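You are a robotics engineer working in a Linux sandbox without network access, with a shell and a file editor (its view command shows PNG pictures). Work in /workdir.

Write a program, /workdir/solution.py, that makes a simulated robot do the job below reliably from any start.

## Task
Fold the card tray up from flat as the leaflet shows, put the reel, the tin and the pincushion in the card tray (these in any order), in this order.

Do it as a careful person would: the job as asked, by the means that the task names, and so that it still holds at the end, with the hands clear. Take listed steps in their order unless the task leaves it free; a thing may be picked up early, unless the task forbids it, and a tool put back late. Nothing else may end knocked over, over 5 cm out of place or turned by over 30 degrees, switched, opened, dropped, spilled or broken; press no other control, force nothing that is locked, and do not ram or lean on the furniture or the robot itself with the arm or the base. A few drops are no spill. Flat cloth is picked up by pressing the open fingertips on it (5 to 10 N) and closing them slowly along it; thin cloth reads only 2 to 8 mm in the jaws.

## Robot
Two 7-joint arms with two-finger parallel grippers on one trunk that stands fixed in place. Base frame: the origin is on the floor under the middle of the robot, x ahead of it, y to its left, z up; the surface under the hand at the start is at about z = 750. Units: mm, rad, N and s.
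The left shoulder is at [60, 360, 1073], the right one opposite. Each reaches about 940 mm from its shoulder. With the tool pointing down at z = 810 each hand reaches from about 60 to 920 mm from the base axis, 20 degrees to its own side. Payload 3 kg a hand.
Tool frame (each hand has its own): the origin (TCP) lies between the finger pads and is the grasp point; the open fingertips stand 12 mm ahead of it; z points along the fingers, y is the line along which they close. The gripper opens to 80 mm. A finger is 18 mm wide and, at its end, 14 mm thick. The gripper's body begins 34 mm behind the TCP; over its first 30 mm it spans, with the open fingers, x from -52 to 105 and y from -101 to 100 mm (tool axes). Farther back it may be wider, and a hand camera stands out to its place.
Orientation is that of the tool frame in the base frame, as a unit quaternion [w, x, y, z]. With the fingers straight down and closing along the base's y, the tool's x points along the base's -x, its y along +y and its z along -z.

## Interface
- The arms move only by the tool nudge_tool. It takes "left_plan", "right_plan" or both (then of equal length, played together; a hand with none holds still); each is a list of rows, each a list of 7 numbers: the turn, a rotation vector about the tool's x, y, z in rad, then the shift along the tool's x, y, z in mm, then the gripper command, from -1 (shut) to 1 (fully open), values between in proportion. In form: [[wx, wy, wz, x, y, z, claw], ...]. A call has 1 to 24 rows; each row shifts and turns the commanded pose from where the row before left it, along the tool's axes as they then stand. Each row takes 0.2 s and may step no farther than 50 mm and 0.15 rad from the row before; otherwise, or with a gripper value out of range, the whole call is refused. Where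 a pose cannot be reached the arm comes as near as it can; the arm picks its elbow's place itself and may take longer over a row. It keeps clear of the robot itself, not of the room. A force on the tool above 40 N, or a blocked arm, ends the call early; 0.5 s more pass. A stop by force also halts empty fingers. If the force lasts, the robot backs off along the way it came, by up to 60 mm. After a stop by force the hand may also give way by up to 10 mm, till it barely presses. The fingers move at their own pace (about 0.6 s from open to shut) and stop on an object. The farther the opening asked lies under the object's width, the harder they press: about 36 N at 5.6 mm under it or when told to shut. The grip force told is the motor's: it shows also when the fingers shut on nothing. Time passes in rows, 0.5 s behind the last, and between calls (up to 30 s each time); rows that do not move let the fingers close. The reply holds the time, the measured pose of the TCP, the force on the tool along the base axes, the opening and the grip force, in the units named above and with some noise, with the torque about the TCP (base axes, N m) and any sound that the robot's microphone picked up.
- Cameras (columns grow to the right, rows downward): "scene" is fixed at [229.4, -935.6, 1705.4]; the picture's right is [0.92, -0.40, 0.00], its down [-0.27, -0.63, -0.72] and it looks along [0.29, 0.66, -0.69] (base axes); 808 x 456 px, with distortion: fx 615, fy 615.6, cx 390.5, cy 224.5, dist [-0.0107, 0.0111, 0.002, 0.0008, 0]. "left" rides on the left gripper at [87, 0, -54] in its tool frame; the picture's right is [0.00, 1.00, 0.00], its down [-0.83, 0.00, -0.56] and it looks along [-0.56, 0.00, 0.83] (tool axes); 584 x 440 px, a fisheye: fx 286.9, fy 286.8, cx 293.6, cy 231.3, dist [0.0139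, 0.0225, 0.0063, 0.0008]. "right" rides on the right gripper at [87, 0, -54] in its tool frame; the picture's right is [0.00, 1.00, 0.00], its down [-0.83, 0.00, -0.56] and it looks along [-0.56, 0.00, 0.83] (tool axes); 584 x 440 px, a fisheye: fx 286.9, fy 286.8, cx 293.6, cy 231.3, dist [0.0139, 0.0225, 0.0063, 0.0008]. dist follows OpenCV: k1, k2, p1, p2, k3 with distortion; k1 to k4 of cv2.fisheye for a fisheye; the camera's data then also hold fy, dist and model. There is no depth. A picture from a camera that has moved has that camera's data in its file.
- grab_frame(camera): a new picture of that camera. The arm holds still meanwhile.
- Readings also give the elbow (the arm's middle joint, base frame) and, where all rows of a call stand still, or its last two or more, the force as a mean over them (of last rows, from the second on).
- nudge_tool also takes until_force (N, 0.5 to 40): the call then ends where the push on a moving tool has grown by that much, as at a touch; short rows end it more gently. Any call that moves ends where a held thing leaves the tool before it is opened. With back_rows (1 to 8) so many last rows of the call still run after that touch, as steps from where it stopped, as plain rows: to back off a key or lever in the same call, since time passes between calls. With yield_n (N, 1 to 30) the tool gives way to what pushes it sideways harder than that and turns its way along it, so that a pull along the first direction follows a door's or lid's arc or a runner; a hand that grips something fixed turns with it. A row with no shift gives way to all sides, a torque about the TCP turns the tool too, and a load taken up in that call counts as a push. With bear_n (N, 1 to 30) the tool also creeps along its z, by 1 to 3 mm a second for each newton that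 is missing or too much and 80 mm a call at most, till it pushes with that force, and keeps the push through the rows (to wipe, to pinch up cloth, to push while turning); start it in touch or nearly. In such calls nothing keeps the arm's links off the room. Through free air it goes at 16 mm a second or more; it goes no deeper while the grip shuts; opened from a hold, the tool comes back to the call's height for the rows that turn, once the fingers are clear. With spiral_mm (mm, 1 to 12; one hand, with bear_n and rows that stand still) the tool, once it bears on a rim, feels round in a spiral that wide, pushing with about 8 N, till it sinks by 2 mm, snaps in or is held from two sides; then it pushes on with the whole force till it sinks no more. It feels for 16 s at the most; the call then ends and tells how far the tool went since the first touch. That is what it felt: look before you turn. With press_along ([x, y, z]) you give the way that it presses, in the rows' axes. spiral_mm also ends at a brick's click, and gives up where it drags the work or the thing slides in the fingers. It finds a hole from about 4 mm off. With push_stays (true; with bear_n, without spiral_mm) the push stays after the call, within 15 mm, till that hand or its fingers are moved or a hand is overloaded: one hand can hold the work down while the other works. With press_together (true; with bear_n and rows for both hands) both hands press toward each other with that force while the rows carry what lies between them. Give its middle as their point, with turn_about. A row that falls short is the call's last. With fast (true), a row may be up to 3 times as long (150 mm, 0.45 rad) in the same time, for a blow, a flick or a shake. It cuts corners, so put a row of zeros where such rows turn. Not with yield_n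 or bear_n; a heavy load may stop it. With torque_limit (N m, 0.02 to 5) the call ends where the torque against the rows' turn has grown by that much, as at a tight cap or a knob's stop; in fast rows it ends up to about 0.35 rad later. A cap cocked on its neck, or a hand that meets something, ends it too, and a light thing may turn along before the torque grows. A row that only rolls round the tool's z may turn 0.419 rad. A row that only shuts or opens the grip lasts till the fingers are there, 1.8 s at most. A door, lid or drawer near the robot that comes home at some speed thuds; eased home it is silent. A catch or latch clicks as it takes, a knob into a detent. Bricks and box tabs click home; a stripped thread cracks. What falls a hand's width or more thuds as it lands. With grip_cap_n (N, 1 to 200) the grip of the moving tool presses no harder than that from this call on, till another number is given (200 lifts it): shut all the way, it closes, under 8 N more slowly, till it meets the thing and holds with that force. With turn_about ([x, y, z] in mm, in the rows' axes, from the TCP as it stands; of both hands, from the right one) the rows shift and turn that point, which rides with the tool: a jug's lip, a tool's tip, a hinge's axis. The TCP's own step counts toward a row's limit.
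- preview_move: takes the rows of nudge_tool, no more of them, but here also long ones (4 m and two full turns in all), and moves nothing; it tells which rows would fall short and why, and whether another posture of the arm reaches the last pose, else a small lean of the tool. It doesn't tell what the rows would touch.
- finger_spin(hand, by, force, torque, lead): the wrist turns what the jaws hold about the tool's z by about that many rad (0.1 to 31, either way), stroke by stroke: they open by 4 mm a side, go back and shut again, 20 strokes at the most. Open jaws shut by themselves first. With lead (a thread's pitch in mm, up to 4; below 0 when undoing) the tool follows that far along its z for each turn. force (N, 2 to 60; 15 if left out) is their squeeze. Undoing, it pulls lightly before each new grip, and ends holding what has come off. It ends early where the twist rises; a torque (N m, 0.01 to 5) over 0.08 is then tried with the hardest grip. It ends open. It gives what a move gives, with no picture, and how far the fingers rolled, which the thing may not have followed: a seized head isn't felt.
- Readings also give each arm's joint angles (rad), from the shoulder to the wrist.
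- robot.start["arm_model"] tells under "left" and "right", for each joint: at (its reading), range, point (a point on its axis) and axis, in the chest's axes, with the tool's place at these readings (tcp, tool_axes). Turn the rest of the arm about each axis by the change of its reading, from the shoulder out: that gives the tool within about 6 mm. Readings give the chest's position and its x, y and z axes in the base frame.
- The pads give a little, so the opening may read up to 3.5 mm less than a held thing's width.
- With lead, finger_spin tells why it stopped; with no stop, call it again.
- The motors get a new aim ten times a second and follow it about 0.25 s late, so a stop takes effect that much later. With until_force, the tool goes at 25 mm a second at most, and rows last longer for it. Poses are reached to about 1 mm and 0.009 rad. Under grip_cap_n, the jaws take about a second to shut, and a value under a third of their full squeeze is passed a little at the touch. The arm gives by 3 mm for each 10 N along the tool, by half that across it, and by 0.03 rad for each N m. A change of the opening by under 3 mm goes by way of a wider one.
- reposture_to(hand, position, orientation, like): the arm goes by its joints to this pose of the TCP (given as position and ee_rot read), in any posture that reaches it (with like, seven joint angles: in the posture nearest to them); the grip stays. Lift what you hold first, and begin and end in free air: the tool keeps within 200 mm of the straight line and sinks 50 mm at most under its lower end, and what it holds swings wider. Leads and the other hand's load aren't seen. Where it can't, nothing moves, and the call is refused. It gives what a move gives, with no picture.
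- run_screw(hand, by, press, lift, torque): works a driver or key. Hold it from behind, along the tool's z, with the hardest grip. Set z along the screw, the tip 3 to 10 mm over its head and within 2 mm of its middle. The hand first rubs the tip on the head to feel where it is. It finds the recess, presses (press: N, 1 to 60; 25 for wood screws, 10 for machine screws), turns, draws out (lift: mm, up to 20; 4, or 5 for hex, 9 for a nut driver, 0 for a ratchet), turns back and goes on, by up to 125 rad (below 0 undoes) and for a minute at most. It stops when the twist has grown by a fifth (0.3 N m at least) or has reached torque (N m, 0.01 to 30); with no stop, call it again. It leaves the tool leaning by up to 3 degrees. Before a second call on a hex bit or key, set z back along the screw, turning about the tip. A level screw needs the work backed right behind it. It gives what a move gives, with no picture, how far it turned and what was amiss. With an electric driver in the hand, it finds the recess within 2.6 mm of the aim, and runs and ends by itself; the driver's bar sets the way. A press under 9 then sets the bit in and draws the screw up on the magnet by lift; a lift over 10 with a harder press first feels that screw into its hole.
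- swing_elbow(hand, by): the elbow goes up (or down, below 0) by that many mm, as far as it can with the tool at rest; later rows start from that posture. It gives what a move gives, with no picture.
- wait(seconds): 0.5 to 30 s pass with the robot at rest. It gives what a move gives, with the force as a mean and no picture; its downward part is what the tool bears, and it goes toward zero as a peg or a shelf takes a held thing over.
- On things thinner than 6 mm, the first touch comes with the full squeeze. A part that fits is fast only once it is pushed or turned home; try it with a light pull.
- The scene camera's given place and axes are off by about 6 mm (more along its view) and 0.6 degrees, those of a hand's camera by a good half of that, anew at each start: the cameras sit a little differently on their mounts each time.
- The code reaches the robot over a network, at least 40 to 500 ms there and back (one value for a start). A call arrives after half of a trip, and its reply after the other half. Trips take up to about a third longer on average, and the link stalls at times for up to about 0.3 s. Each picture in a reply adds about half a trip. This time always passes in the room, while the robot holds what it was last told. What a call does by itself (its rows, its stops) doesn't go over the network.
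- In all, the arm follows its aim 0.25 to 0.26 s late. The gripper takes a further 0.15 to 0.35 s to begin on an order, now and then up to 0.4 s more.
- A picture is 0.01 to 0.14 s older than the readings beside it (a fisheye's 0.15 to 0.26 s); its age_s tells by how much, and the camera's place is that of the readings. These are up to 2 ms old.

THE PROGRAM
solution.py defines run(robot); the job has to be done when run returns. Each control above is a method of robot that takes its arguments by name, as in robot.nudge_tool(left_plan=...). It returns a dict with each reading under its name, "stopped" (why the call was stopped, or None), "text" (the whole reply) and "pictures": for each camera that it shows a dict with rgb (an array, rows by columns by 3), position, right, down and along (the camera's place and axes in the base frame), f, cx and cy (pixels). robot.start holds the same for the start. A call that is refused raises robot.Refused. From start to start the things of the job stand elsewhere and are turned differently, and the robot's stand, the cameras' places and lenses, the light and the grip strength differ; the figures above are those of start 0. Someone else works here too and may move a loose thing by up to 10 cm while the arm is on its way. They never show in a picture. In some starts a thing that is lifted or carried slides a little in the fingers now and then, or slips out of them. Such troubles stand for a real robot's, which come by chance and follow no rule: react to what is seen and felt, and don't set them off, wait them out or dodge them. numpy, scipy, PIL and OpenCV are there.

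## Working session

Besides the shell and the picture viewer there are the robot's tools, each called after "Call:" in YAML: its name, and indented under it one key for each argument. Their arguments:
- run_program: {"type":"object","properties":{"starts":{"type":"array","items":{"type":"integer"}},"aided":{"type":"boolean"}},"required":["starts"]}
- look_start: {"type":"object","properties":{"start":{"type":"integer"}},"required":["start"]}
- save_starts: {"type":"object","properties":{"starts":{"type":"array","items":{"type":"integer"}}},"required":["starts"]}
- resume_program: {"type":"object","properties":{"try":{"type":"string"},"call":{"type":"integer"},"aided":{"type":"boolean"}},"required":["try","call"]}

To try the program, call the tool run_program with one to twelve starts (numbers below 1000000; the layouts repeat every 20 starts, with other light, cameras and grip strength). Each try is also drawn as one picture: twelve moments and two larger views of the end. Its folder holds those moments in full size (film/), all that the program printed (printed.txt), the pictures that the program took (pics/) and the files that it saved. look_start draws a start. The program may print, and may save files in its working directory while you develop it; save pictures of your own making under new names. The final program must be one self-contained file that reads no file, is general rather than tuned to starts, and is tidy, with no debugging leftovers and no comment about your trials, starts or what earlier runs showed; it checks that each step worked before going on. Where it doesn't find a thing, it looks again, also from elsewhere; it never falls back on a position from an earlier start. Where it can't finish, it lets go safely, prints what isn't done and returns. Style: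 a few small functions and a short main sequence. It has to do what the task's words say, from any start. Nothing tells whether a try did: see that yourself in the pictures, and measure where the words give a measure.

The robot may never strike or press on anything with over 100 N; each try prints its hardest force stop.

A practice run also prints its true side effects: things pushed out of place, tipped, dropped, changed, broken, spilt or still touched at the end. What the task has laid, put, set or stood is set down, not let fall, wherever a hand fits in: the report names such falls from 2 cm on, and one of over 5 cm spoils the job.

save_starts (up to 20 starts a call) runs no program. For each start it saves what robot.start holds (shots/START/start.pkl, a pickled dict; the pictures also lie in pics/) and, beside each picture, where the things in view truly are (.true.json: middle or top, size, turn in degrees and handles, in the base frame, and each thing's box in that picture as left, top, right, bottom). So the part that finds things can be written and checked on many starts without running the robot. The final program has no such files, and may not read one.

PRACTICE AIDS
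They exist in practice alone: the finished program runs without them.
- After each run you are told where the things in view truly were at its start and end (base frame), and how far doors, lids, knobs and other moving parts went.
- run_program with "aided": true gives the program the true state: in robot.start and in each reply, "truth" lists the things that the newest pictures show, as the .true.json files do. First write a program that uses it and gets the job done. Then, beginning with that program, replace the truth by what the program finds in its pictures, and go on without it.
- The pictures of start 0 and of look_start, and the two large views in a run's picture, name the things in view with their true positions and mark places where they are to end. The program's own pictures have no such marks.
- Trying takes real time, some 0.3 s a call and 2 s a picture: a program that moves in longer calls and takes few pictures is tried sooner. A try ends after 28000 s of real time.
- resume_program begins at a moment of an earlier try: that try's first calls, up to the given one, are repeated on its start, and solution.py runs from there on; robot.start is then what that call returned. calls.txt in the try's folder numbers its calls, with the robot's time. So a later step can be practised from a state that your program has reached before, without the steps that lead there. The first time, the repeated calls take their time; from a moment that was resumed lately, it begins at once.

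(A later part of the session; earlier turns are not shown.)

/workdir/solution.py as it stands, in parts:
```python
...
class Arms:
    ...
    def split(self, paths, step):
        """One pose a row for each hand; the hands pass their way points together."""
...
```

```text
start 58: the program ran to its end; ended at 657 s after 367 calls; force stops 0; side effects: none; picture: runs/093_start58/film.png
truly, at the start (base frame, mm): card tray middle [458.0, 68.0, 751.0], turned 97.0 degrees; reel middle [659.0, -118.0, 774.0], turned 62.0 degrees; card tray inside top [454.0, 68.0, 753.0], turned 97.0 degrees; tin middle [454.0, -230.0, 764.0], turned -101.0 degrees; pincushion middle [715.0, 408.0, 767.0], turned -34.0 degrees; card tray right front ear middle [536.0, 213.0, 751.0], turned to 0.0 degrees (shut 90.0, open 0.0); card tray right wall top middle [438.0, 237.0, 751.0], turned to 0.0 degrees (shut 90.0, open 0.0); card tray right outer wall middle [442.0, 205.0, 751.0], turned to 0.0 degrees (shut 90.0, open 0.0); card tray right inner wall middle [434.0, 269.0, 751.0], turned to 0.0 degrees (shut 90.0, open 0.0); card tray front wall middle [553.0, 80.0, 751.0], turned to 0.0 degrees (shut 90.0, open 0.0); card tray right back ear middle [349.0, 191.0, 751.0], turned to 0.0 degrees (shut 90.0, open 0.0); card tray back wall middle [363.0, 57.0, 751.0], turned to -0.0 degrees (shut 90.0, open 0.0); card tray left inner wall middle [482.0, -132.0, 751.0], turned to 0.0 degrees (shut 90.0, open 0.0); card tray left wall top middle [478.0, -100.0, 751.0], turned to 0.0 degrees (shut 90.0, open 0.0); card tray left outer wall middle [474.0, -68.0, 751.0], turned to 0.0 degrees (shut 90.0, open 0.0); card tray left front ear middle [567.0, -54.0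, 751.0], turned to 0.0 degrees (shut 90.0, open 0.0)
truly, at the end (base frame, mm): card tray middle [526.0, -54.0, 751.0], turned 126.0 degrees; reel middle [526.0, -55.0, 777.0], turned 37.0 degrees; card tray inside top [523.0, -56.0, 753.0], turned 126.0 degrees; tin middle [557.0, -101.0, 767.0], turned -105.0 degrees; pincushion middle [491.0, -10.0, 770.0], turned -38.0 degrees; card tray left wall top middle [587.0, -140.0, 810.0], turned to 87.3 degrees (shut 90.0, open 0.0); card tray right wall top middle [465.0, 32.0, 810.0], turned to 79.7 degrees (shut 90.0, open 0.0); card tray back wall middle [472.0, -93.0, 781.0], turned to 89.5 degrees (shut 90.0, open 0.0); card tray front wall middle [582.0, -14.0, 781.0], turned to 85.4 degrees (shut 90.0, open 0.0); card tray left inner wall middle [585.0, -136.0, 781.0], turned to 92.0 degrees (shut 90.0, open 0.0); card tray right inner wall middle [467.0, 28.0, 782.0], turned to 99.4 degrees (shut 90.0, open 0.0); card tray left outer wall middle [589.0, -142.0, 781.0], turned to 89.5 degrees (shut 90.0, open 0.0); card tray right outer wall middle [463.0, 34.0, 781.0], turned to 89.6 degrees (shut 90.0, open 0.0); card tray left back ear middle [557.0, -161.0, 780.0], turned to 89.6 degrees (shut 90.0, open 0.0); card tray right front ear middle [497.0, 54.0, 782.0], turned to 89.5 degrees (shut 90.0, open 0.0); card tray right back ear middle [435.0, 10.0, 780.0], turned to 89.6 degrees (shut 90.0, open 0.0)
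truly, parts that move: card tray right front ear turns from 90 (shut) to 0 (open) degrees: 0 at the start, -5.2 to 154.3 on the way, 89.5 at the end; card tray right wall top turns from 90 (shut) to 0 (open) degrees: 0 at the start, 0 to 81.1 on the way, 79.7 at the end; card tray right outer wall turns from 90 (shut) to 0 (open) degrees: 0 at the start, 0 to 90.5 on the way, 89.6 at the end; card tray right inner wall turns from 90 (shut) to 0 (open) degrees: 0 at the start, 0 to 135.6 on the way, 99.4 at the end; card tray front wall turns from 90 (shut) to 0 (open) degrees: 0 at the start, 0 to 139.1 on the way, 85.4 at the end; card tray right back ear turns from 90 (shut) to 0 (open) degrees: 0 at the start, -3 to 167.4 on the way, 89.6 at the end; card tray back wall turns from 90 (shut) to 0 (open) degrees: -0 at the start, -0 to 137.4 on the way, 89.5 at the end; card tray left inner wall turns from 90 (shut) to 0 (open) degrees: 0 at the start, 0 to 137.1 on the way, 92 at the end
The tray is folded and the three things are in it.

start 59: the program ran to its end; ended at 736 s after 401 calls; force stops 1, the hardest at 40 N; side effects: none; picture: runs/093_start59/film.png
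truly, at the start (base frame, mm): card tray middle [469.0, 57.0, 751.0], turned -71.0 degrees; reel middle [433.0, -280.0, 774.0], turned 157.0 degrees; card tray inside top [473.0, 59.0, 753.0], turned -71.0 degrees; tin middle [354.0, -244.0, 764.0], turned -71.0 degrees; pincushion middle [462.0, 339.0, 767.0], turned 63.0 degrees; card tray left back ear middle [513.0, 216.0, 751.0], turned to 0.0 degrees (shut 90.0, open 0.0); card tray left inner wall middle [402.0, 248.0, 751.0], turned to 0.0 degrees (shut 90.0, open 0.0); card tray left wall top middle [413.0, 218.0, 751.0], turned to 0.0 degrees (shut 90.0, open 0.0); card tray left outer wall middle [423.0, 187.0, 751.0], turned to 0.0 degrees (shut 90.0, open 0.0); card tray back wall middle [559.0, 89.0, 751.0], turned to 0.0 degrees (shut 90.0, open 0.0); card tray right inner wall middle [535.0, -133.0, 751.0], turned to 0.0 degrees (shut 90.0, open 0.0); card tray left front ear middle [335.0, 154.0, 751.0], turned to 0.0 degrees (shut 90.0, open 0.0); card tray right wall top middle [525.0, -103.0, 751.0], turned to 0.0 degrees (shut 90.0, open 0.0); card tray right outer wall middle [514.0, -72.0, 751.0], turned to 0.0 degrees (shut 90.0, open 0.0); leaflet middle [748.0, 42.0, 883.0], turned -92.0 degrees; card tray right back ear middle [602.0, -39.0, 751.0], turned to 0.0 degrees (shut 90.0, open 0.0)
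truly, at the end (base frame, mm): card tray middle [450.0, -127.0, 751.0], turned -53.0 degrees; reel middle [447.0, -127.0, 777.0], turned 154.0 degrees; card tray inside top [453.0, -125.0, 753.0], turned -53.0 degrees; tin middle [480.0, -172.0, 767.0], turned -74.0 degrees; pincushion middle [415.0, -85.0, 770.0], turned 60.0 degrees; card tray right wall top middle [513.0, -211.0, 810.0], turned to 80.2 degrees (shut 90.0, open 0.0); card tray left wall top middle [386.0, -43.0, 810.0], turned to 81.7 degrees (shut 90.0, open 0.0); card tray front wall middle [397.0, -168.0, 781.0], turned to 89.8 degrees (shut 90.0, open 0.0); card tray back wall middle [505.0, -86.0, 781.0], turned to 85.0 degrees (shut 90.0, open 0.0); card tray right inner wall middle [511.0, -208.0, 782.0], turned to 98.9 degrees (shut 90.0, open 0.0); card tray left inner wall middle [389.0, -47.0, 782.0], turned to 97.5 degrees (shut 90.0, open 0.0); card tray right outer wall middle [515.0, -214.0, 781.0], turned to 89.6 degrees (shut 90.0, open 0.0); card tray left outer wall middle [384.0, -41.0, 781.0], turned to 89.6 degrees (shut 90.0, open 0.0); card tray right back ear middle [544.0, -188.0, 782.0], turned to 89.5 degrees (shut 90.0, open 0.0); card tray left back ear middle [418.0, -20.0, 782.0], turned to 89.5 degrees (shut 90.0, open 0.0); leaflet middle [748.0, 42.0, 883.0], turned -92.0 degrees
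truly, parts that move: card tray left back ear turns from 90 (shut) to 0 (open) degrees: 0 at the start, -4 to 154 on the way, 89.5 at the end; card tray left inner wall turns from 90 (shut) to 0 (open) degrees: 0 at the start, 0 to 134.1 on the way, 97.5 at the end; card tray left wall top turns from 90 (shut) to 0 (open) degrees: 0 at the start, 0 to 83 on the way, 81.7 at the end; card tray left outer wall turns from 90 (shut) to 0 (open) degrees: 0 at the start, -0.1 to 90.5 on the way, 89.6 at the end; card tray back wall turns from 90 (shut) to 0 (open) degrees: 0 at the start, 0 to 138.6 on the way, 85 at the end; card tray right inner wall turns from 90 (shut) to 0 (open) degrees: 0 at the start, 0 to 134.7 on the way, 98.9 at the end; card tray left front ear turns from 90 (shut) to 0 (open) degrees: 0 at the start, -6.8 to 163.8 on the way, 89.6 at the end; card tray right wall top turns from 90 (shut) to 0 (open) degrees: 0 at the start, 0 to 81.8 on the way, 80.2 at the end
The tray is folded and the three things are in it.

start 60: the program ran to its end; ended at 691 s after 331 calls; force stops 1, the hardest at 40 N; side effects: none; picture: runs/093_start60/film.png
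truly, at the start (base frame, mm): card tray middle [562.0, -28.0, 751.0], turned 78.0 degrees; reel middle [585.0, -404.0, 774.0], turned -109.0 degrees; card tray inside top [558.0, -28.0, 753.0], turned 78.0 degrees; tin middle [502.0, -370.0, 764.0], turned 116.0 degrees; pincushion middle [598.0, 286.0, 767.0], turned 129.0 degrees; card tray left inner wall middle [521.0, -226.0, 751.0], turned to 0.0 degrees (shut 90.0, open 0.0); card tray left front ear middle [627.0, -179.0, 751.0], turned to 0.0 degrees (shut 90.0, open 0.0); card tray left wall top middle [528.0, -195.0, 751.0], turned to 0.0 degrees (shut 90.0, open 0.0); card tray left outer wall middle [534.0, -163.0, 751.0], turned to 0.0 degrees (shut 90.0, open 0.0); card tray right back ear middle [497.0, 123.0, 751.0], turned to 0.0 degrees (shut 90.0, open 0.0); card tray right wall top middle [597.0, 138.0, 751.0], turned to 0.0 degrees (shut 90.0, open 0.0); card tray right outer wall middle [590.0, 106.0, 751.0], turned to 0.0 degrees (shut 90.0, open 0.0); card tray right inner wall middle [603.0, 169.0, 751.0], turned to 0.0 degrees (shut 90.0, open 0.0); card tray back wall middle [468.0, -9.0, 751.0], turned to 0.0 degrees (shut 90.0, open 0.0); card tray left back ear middle [443.0, -141.0, 751.0], turned to 0.0 degrees (shut 90.0, open 0.0); card tray right front ear middle [682.0, 84.0, 751.0], turned to 0.0 degrees (shut 90.0, open 0.0)
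truly, at the end (base frame, mm): card tray middle [531.0, -77.0, 751.0], turned 131.0 degrees; reel middle [528.0, -75.0, 777.0], turned -108.0 degrees; card tray inside top [528.0, -79.0, 753.0], turned 131.0 degrees; tin middle [568.0, -118.0, 767.0], turned 117.0 degrees; pincushion middle [492.0, -35.0, 770.0], turned 129.0 degrees; card tray left wall top middle [600.0, -156.0, 810.0], turned to 79.9 degrees (shut 90.0, open 0.0); card tray right wall top middle [462.0, 3.0, 810.0], turned to 80.0 degrees (shut 90.0, open 0.0); card tray back wall middle [481.0, -120.0, 781.0], turned to 89.8 degrees (shut 90.0, open 0.0); card tray front wall middle [583.0, -32.0, 781.0], turned to 85.9 degrees (shut 90.0, open 0.0); card tray left inner wall middle [598.0, -153.0, 782.0], turned to 99.3 degrees (shut 90.0, open 0.0); card tray right inner wall middle [465.0, 0.0, 782.0], turned to 99.2 degrees (shut 90.0, open 0.0); card tray left outer wall middle [602.0, -158.0, 781.0], turned to 89.6 degrees (shut 90.0, open 0.0); card tray right outer wall middle [460.0, 5.0, 781.0], turned to 89.6 degrees (shut 90.0, open 0.0); card tray right back ear middle [434.0, -21.0, 779.0], turned to 89.6 degrees (shut 90.0, open 0.0); leaflet middle [916.0, -178.0, 883.0], turned -94.0 degrees
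truly, parts that move: card tray left inner wall turns from 90 (shut) to 0 (open) degrees: 0 at the start, 0 to 137.6 on the way, 99.3 at the end; card tray left front ear turns from 90 (shut) to 0 (open) degrees: 0 at the start, -4.6 to 158.9 on the way, 89.6 at the end; card tray left wall top turns from 90 (shut) to 0 (open) degrees: 0 at the start, 0 to 81.5 on the way, 79.9 at the end; card tray left outer wall turns from 90 (shut) to 0 (open) degrees: 0 at the start, -0.1 to 90.5 on the way, 89.6 at the end; card tray right back ear turns from 90 (shut) to 0 (open) degrees: 0 at the start, -6.8 to 168.8 on the way, 89.6 at the end; card tray right wall top turns from 90 (shut) to 0 (open) degrees: 0 at the start, 0 to 81.2 on the way, 80 at the end; card tray right outer wall turns from 90 (shut) to 0 (open) degrees: 0 at the start, 0 to 90.5 on the way, 89.6 at the end; card tray right inner wall turns from 90 (shut) to 0 (open) degrees: 0 at the start, 0 to 136.7 on the way, 99.2 at the end
The tray is folded and the three things are in it.

start 61: the program ran to its end; ended at 721 s after 407 calls; force stops 0; side effects: none; picture: runs/093_start61/film.png
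truly, at the start (base frame, mm): card tray middle [509.0, 111.0, 751.0], turned -93.0 degrees; reel middle [375.0, -224.0, 774.0], turned 104.0 degrees; card tray inside top [513.0, 111.0, 753.0], turned -93.0 degrees; tin middle [366.0, -105.0, 764.0], turned 49.0 degrees; pincushion middle [448.0, 476.0, 767.0], turned -147.0 degrees; card tray left wall top middle [518.0, 281.0, 751.0], turned to 0.0 degrees (shut 90.0, open 0.0); card tray left outer wall middle [516.0, 248.0, 751.0], turned to 0.0 degrees (shut 90.0, open 0.0); card tray left inner wall middle [519.0, 312.0, 751.0], turned to 0.0 degrees (shut 90.0, open 0.0); card tray left front ear middle [422.0, 250.0, 751.0], turned to 0.0 degrees (shut 90.0, open 0.0); card tray left back ear middle [610.0, 240.0, 751.0], turned to 0.0 degrees (shut 90.0, open 0.0); card tray right inner wall middle [498.0, -90.0, 751.0], turned to 0.0 degrees (shut 90.0, open 0.0); card tray right wall top middle [500.0, -59.0, 751.0], turned to 0.0 degrees (shut 90.0, open 0.0); card tray right outer wall middle [501.0, -26.0, 751.0], turned to 0.0 degrees (shut 90.0, open 0.0); card tray right front ear middle [407.0, -19.0, 751.0], turned to 0.0 degrees (shut 90.0, open 0.0); card tray front wall middle [413.0, 116.0, 751.0], turned to 0.0 degrees (shut 90.0, open 0.0); card tray right back ear middle [596.0, -29.0, 751.0], turned to 0.0 degrees (shut 90.0, open 0.0)
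truly, at the end (base frame, mm): card tray middle [490.0, -105.0, 751.0], turned -50.0 degrees; reel middle [489.0, -105.0, 777.0], turned 105.0 degrees; card tray inside top [493.0, -102.0, 753.0], turned -50.0 degrees; tin middle [526.0, -148.0, 767.0], turned 49.0 degrees; pincushion middle [454.0, -68.0, 770.0], turned -148.0 degrees; card tray left wall top middle [421.0, -25.0, 810.0], turned to 82.3 degrees (shut 90.0, open 0.0); card tray right wall top middle [558.0, -185.0, 810.0], turned to 87.5 degrees (shut 90.0, open 0.0); card tray front wall middle [439.0, -148.0, 781.0], turned to 89.7 degrees (shut 90.0, open 0.0); card tray back wall middle [542.0, -61.0, 781.0], turned to 86.7 degrees (shut 90.0, open 0.0); card tray left inner wall middle [424.0, -27.0, 782.0], turned to 96.9 degrees (shut 90.0, open 0.0); card tray right inner wall middle [555.0, -182.0, 781.0], turned to 91.8 degrees (shut 90.0, open 0.0); card tray left outer wall middle [419.0, -22.0, 781.0], turned to 89.5 degrees (shut 90.0, open 0.0); card tray right outer wall middle [560.0, -188.0, 781.0], turned to 89.5 degrees (shut 90.0, open 0.0); card tray left back ear middle [451.0, 0.0, 781.0], turned to 89.6 degrees (shut 90.0, open 0.0); leaflet middle [788.0, 78.0, 883.0], turned -88.0 degrees
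truly, parts that move: card tray left wall top turns from 90 (shut) to 0 (open) degrees: 0 at the start, 0 to 83.7 on the way, 82.3 at the end; card tray left outer wall turns from 90 (shut) to 0 (open) degrees: 0 at the start, 0 to 90.6 on the way, 89.5 at the end; card tray left inner wall turns from 90 (shut) to 0 (open) degrees: 0 at the start, 0 to 136.5 on the way, 96.9 at the end; card tray left front ear turns from 90 (shut) to 0 (open) degrees: 0 at the start, -5.9 to 164.5 on the way, 89.6 at the end; card tray left back ear turns from 90 (shut) to 0 (open) degrees: 0 at the start, -4.2 to 154.6 on the way, 89.6 at the end; card tray right inner wall turns from 90 (shut) to 0 (open) degrees: 0 at the start, 0 to 137.4 on the way, 91.8 at the end; card tray right wall top turns from 90 (shut) to 0 (open) degrees: 0 at the start, 0 to 89.2 on the way, 87.5 at the end; card tray right outer wall turns from 90 (shut) to 0 (open) degrees: 0 at the start, -0.1 to 90.5 on the way, 89.5 at the end
The tray is folded and the three things are in it.

start 66: the program ran to its end; ended at 659 s after 368 calls; force stops 1, the hardest at 40 N; side effects: none; picture: runs/093_start66/film.png
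truly, at the start (base frame, mm): card tray middle [565.0, -183.0, 751.0], turned 83.0 degrees; reel middle [411.0, -426.0, 774.0], turned 41.0 degrees; card tray inside top [561.0, -182.0, 753.0], turned 83.0 degrees; tin middle [771.0, -293.0, 764.0], turned 165.0 degrees; pincushion middle [507.0, 211.0, 767.0], turned -177.0 degrees; card tray left back ear middle [454.0, -304.0, 751.0], turned to 0.0 degrees (shut 90.0, open 0.0); card tray left wall top middle [543.0, -351.0, 751.0], turned to 0.0 degrees (shut 90.0, open 0.0); card tray left inner wall middle [539.0, -383.0, 751.0], turned to 0.0 degrees (shut 90.0, open 0.0); card tray left outer wall middle [547.0, -319.0, 751.0], turned to 0.0 degrees (shut 90.0, open 0.0); card tray back wall middle [470.0, -171.0, 751.0], turned to 0.0 degrees (shut 90.0, open 0.0); card tray right inner wall middle [590.0, 17.0, 751.0], turned to 0.0 degrees (shut 90.0, open 0.0); card tray right wall top middle [586.0, -14.0, 751.0], turned to 0.0 degrees (shut 90.0, open 0.0); card tray right back ear middle [488.0, -37.0, 751.0], turned to 0.0 degrees (shut 90.0, open 0.0); card tray right outer wall middle [582.0, -46.0, 751.0], turned to 0.0 degrees (shut 90.0, open 0.0); card tray left front ear middle [641.0, -328.0, 751.0], turned to 0.0 degrees (shut 90.0, open 0.0); card tray right front ear middle [675.0, -61.0, 751.0], turned to 0.0 degrees (shut 90.0, open 0.0)
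truly, at the end (base frame, mm): card tray middle [516.0, 66.0, 751.0], turned 53.0 degrees; reel middle [517.0, 70.0, 777.0], turned 44.0 degrees; card tray inside top [513.0, 69.0, 753.0], turned 53.0 degrees; tin middle [481.0, 24.0, 767.0], turned 169.0 degrees; pincushion middle [546.0, 109.0, 770.0], turned -173.0 degrees; card tray right wall top middle [579.0, 151.0, 810.0], turned to 79.6 degrees (shut 90.0, open 0.0); card tray left wall top middle [453.0, -18.0, 810.0], turned to 79.9 degrees (shut 90.0, open 0.0); card tray back wall middle [463.0, 106.0, 781.0], turned to 89.8 degrees (shut 90.0, open 0.0); card tray front wall middle [572.0, 25.0, 781.0], turned to 84.7 degrees (shut 90.0, open 0.0); card tray right inner wall middle [577.0, 147.0, 782.0], turned to 99.5 degrees (shut 90.0, open 0.0); card tray left inner wall middle [455.0, -15.0, 782.0], turned to 99.3 degrees (shut 90.0, open 0.0); card tray right outer wall middle [581.0, 153.0, 781.0], turned to 89.6 degrees (shut 90.0, open 0.0); card tray right back ear middle [550.0, 172.0, 779.0], turned to 89.6 degrees (shut 90.0, open 0.0); card tray left outer wall middle [451.0, -21.0, 781.0], turned to 89.6 degrees (shut 90.0, open 0.0); leaflet middle [869.0, -8.0, 883.0], turned -96.0 degrees
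truly, parts that move: card tray left back ear turns from 90 (shut) to 0 (open) degrees: 0 at the start, -4.7 to 163.8 on the way, 89.6 at the end; card tray left wall top turns from 90 (shut) to 0 (open) degrees: 0 at the start, 0 to 81.2 on the way, 79.9 at the end; card tray left inner wall turns from 90 (shut) to 0 (open) degrees: 0 at the start, 0 to 131.5 on the way, 99.3 at the end; card tray left outer wall turns from 90 (shut) to 0 (open) degrees: 0 at the start, 0 to 90.5 on the way, 89.6 at the end; card tray back wall turns from 90 (shut) to 0 (open) degrees: 0 at the start, 0 to 139.2 on the way, 89.8 at the end; card tray right inner wall turns from 90 (shut) to 0 (open) degrees: 0 at the start, 0 to 136.5 on the way, 99.5 at the end; card tray right wall top turns from 90 (shut) to 0 (open) degrees: 0 at the start, 0 to 81.2 on the way, 79.6 at the end; card tray right back ear turns from 90 (shut) to 0 (open) degrees: 0 at the start, -4.7 to 156.2 on the way, 89.6 at the end
The tray is folded and the three things are in it.

start 70: the program ran to its end; ended at 661 s after 355 calls; force stops 1, the hardest at 40 N; side effects: none; picture: runs/093_start70/film.png
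truly, at the start (base frame, mm): card tray middle [562.0, -11.0, 751.0], turned -52.0 degrees; reel middle [412.0, -232.0, 774.0], turned -152.0 degrees; card tray inside top [565.0, -8.0, 753.0], turned -52.0 degrees; tin middle [565.0, -296.0, 764.0], turned -102.0 degrees; pincushion middle [563.0, 459.0, 767.0], turned 78.0 degrees; card tray left inner wall middle [437.0, 147.0, 751.0], turned to 0.0 degrees (shut 90.0, open 0.0); card tray left back ear middle [552.0, 153.0, 751.0], turned to 0.0 degrees (shut 90.0, open 0.0); card tray left wall top middle [457.0, 123.0, 751.0], turned to 0.0 degrees (shut 90.0, open 0.0); card tray left outer wall middle [477.0, 97.0, 751.0], turned to 0.0 degrees (shut 90.0, open 0.0); card tray left front ear middle [405.0, 36.0, 751.0], turned to 0.0 degrees (shut 90.0, open 0.0); card tray back wall middle [637.0, 49.0, 751.0], turned to 0.0 degrees (shut 90.0, open 0.0); card tray right front ear middle [572.0, -175.0, 751.0], turned to 0.0 degrees (shut 90.0, open 0.0); card tray front wall middle [487.0, -70.0, 751.0], turned to 0.0 degrees (shut 90.0, open 0.0); card tray right outer wall middle [647.0, -119.0, 751.0], turned to 0.0 degrees (shut 90.0, open 0.0); card tray right wall top middle [667.0, -144.0, 751.0], turned to 0.0 degrees (shut 90.0, open 0.0); card tray right inner wall middle [687.0, -169.0, 751.0], turned to 0.0 degrees (shut 90.0, open 0.0)
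truly, at the end (base frame, mm): card tray middle [519.0, 63.0, 751.0], turned -130.0 degrees; reel middle [520.0, 66.0, 777.0], turned -152.0 degrees; card tray inside top [522.0, 61.0, 753.0], turned -130.0 degrees; tin middle [482.0, 22.0, 767.0], turned -102.0 degrees; pincushion middle [552.0, 105.0, 770.0], turned 78.0 degrees; card tray left wall top middle [587.0, 144.0, 810.0], turned to 80.0 degrees (shut 90.0, open 0.0); card tray right wall top middle [452.0, -18.0, 810.0], turned to 86.7 degrees (shut 90.0, open 0.0); card tray front wall middle [468.0, 106.0, 781.0], turned to 89.8 degrees (shut 90.0, open 0.0); card tray back wall middle [572.0, 19.0, 781.0], turned to 85.3 degrees (shut 90.0, open 0.0); card tray left inner wall middle [584.0, 141.0, 782.0], turned to 99.2 degrees (shut 90.0, open 0.0); card tray right inner wall middle [455.0, -15.0, 781.0], turned to 92.6 degrees (shut 90.0, open 0.0); card tray left outer wall middle [589.0, 146.0, 781.0], turned to 89.6 degrees (shut 90.0, open 0.0); card tray right outer wall middle [450.0, -20.0, 781.0], turned to 89.5 degrees (shut 90.0, open 0.0); card tray left back ear middle [617.0, 119.0, 782.0], turned to 89.5 degrees (shut 90.0, open 0.0); leaflet middle [875.0, -51.0, 883.0], turned -96.0 degrees
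truly, parts that move: card tray left inner wall turns from 90 (shut) to 0 (open) degrees: 0 at the start, 0 to 136.4 on the way, 99.2 at the end; card tray left back ear turns from 90 (shut) to 0 (open) degrees: 0 at the start, -4.2 to 162.2 on the way, 89.5 at the end; card tray left wall top turns from 90 (shut) to 0 (open) degrees: 0 at the start, 0 to 81.6 on the way, 80 at the end; card tray left outer wall turns from 90 (shut) to 0 (open) degrees: 0 at the start, -0.1 to 90.5 on the way, 89.6 at the end; card tray left front ear turns from 90 (shut) to 0 (open) degrees: 0 at the start, -5.1 to 157.2 on the way, 89.6 at the end; card tray back wall turns from 90 (shut) to 0 (open) degrees: 0 at the start, 0 to 138.6 on the way, 85.3 at the end; card tray right front ear turns from 90 (shut) to 0 (open) degrees: 0 at the start, -5.1 to 168.8 on the way, 89.6 at the end; card tray front wall turns from 90 (shut) to 0 (open) degrees: 0 at the start, 0 to 139.4 on the way, 89.8 at the end
The tray is folded and the three things are in it.
```

```bash
cd /workdir; for d in runs/093_start*; do cmp -s solution.py $d/solution.py && s=same || s=DIFFERENT; echo "$d $s: $(tr '\n' '|' < $d/printed.txt)"; done; grep -c "debug layer" solution.py
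python3 - <<'E'
from PIL import Image, ImageDraw
import glob
ds=sorted(glob.glob('/workdir/runs/093_start*'))
W,H=480,300
sheet=Image.new('RGB',(4*W,3*H))
for i,d in enumerate(ds):
    p=sorted(x for x in glob.glob(d+'/pics/*.png'))[-1]
    im=Image.open(p).convert('RGB'); im=im.crop((52,20,532,320))
    ImageDraw.Draw(im).text((5,5),d.split('_')[-1]+' '+p.split('/')[-1],fill='yellow')
    sheet.paste(im,((i%4)*W,(i//4)*H))
sheet.save('/workdir/dev/ends093.png')
E
```

```text
runs/093_start52 same: The tray is folded and the three things are in it.|
runs/093_start53 same: The tray is folded and the three things are in it.|
runs/093_start54 same: The tray is folded and the three things are in it.|
runs/093_start55 same: The tray is folded and the three things are in it.|
runs/093_start56 same: close_end: the tabs have not clicked|The tray is folded and the three things are in it.|
runs/093_start57 same: The tray is folded and the three things are in it.|
runs/093_start58 same: The tray is folded and the three things are in it.|
runs/093_start59 same: The tray is folded and the three things are in it.|
runs/093_start60 same: The tray is folded and the three things are in it.|
runs/093_start61 same: The tray is folded and the three things are in it.|
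runs/093_start66 same: The tray is folded and the three things are in it.|
runs/093_start70 same: The tray is folded and the three things are in it.|
0
```

View /workdir/dev/ends093.png

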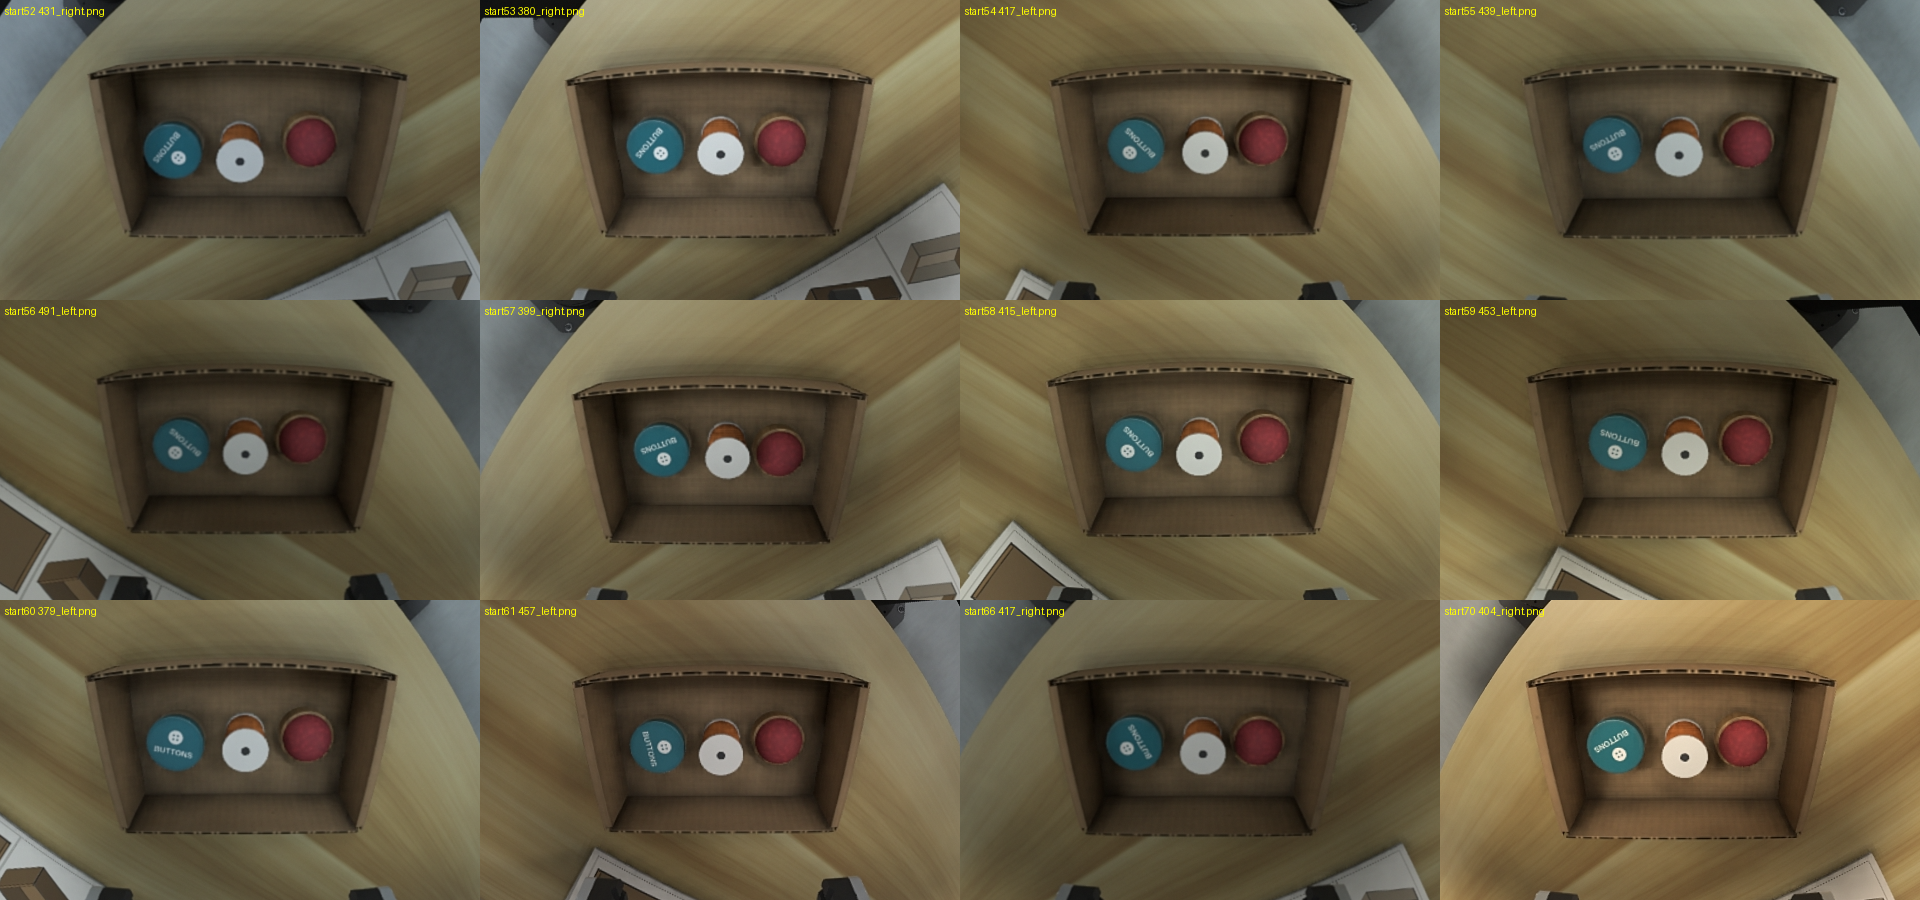

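View /workdir/runs/093_start56/film.png

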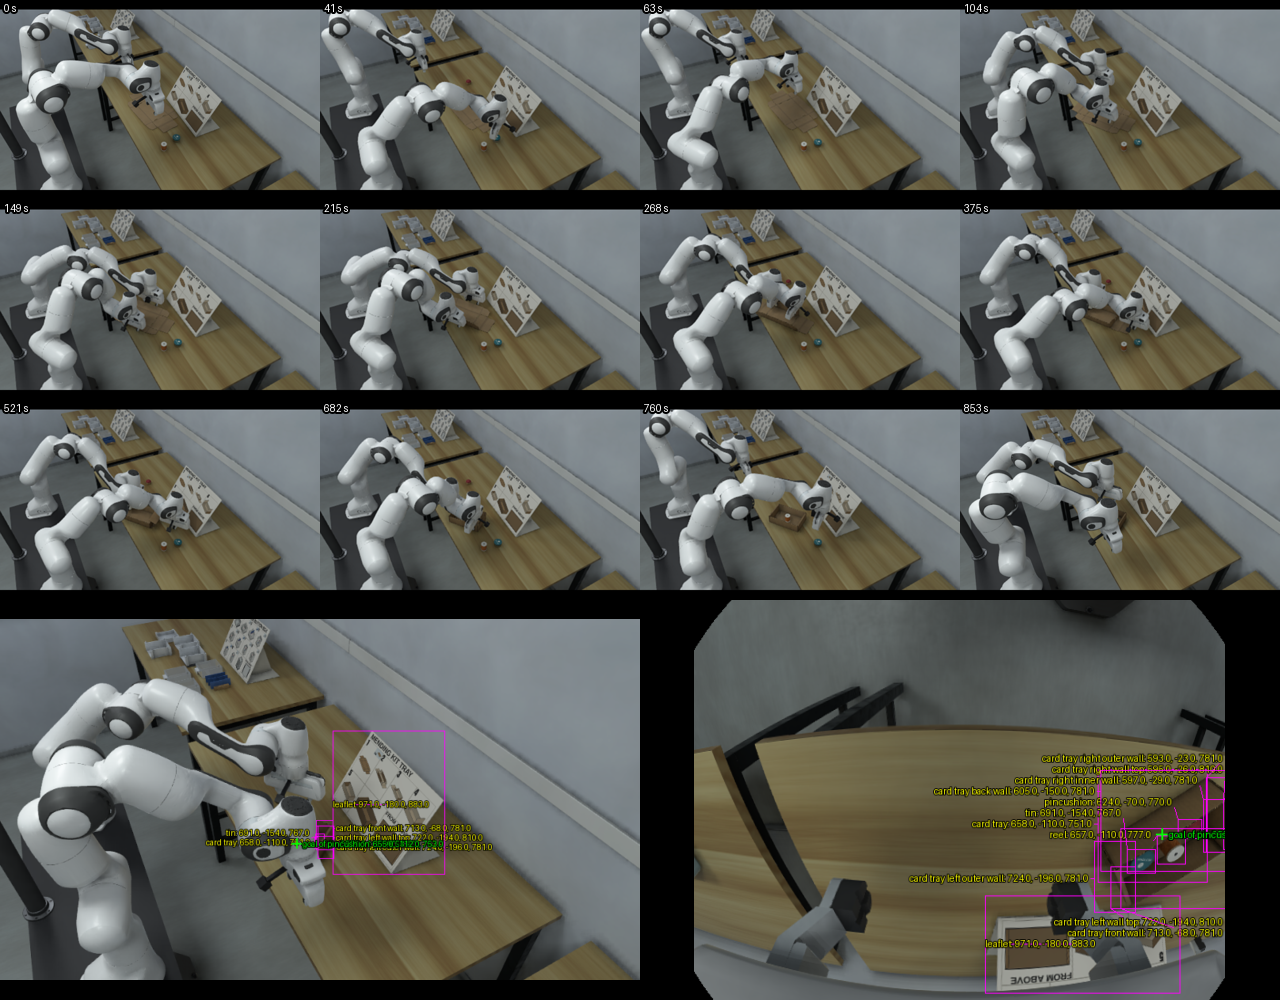

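```bash
cd /workdir; for r in 082 088 092 093; do echo "== $r: $(ls -d runs/${r}_start* | wc -l) tries"; for d in runs/${r}_start*; do grep -v "^The tray is folded" $d/printed.txt | cut -c1-130 | sed "s|^|  ${d##*_}: |"; done; done; echo; grep -il thud runs/093_start*/calls.txt runs/093_start*/printed.txt; cp -r src src_093
```

```text
== 082: 8 tries
  start20: put_in: the reel is not in the jaws
  start21: put_in: stopped in row 13 (right hand): the held thing left the tool; the commanded pose is now the measured one
  start21: put_in: the reel is not found
  start21: put_in: the reel is not found
  start21: put_in: the reel is not found
  start21: put_in: the reel is not found
  start21: put_in: the reel is not found
  start21: put_in: the reel is not found
  start21: put_in: the reel is not found
  start21: put_in: the reel is not found
  start21: put_in: the reel is not found
  start21: put_in: the reel is not found
  start21: put_in: the reel is not found
  start21: Not done: the reel is not in the tray
  start23: set_aside: something is in the way of the fingers
== 088: 12 tries
  start25: set_aside: the pincushion is not in the jaws
  start25: close_end: the tabs have not clicked
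  start25: close_end: the tabs have not clicked
  start25: close_end: the tabs have not clicked
  start25: close_end: the tabs have not clicked
  start26: close_end: the tabs have not clicked
  start31: close_end: the tabs have not clicked
  start31: put_in: the tin is not in the jaws
  start33: slide_blank: the fingers have come down on the card
  start33: put_in: the reel has moved
  start35: put_in: the reel has come down on something
  start36: put_in: the pincushion is not in the jaws
  start37: put_in: stopped in row 10 (right hand): the held thing left the tool; the commanded pose is now the measured one
  start38: set_aside: the reel is not in the jaws
  start39: put_in: the tin has come down on something
== 092: 10 tries
  start45: close_end: the tabs have not clicked
  start45: put_in: stopped in row 19 (right hand): the held thing left the tool; the commanded pose is now the measured one
  start47: close_end: the tabs have not clicked
== 093: 12 tries
  start56: close_end: the tabs have not clicked
```

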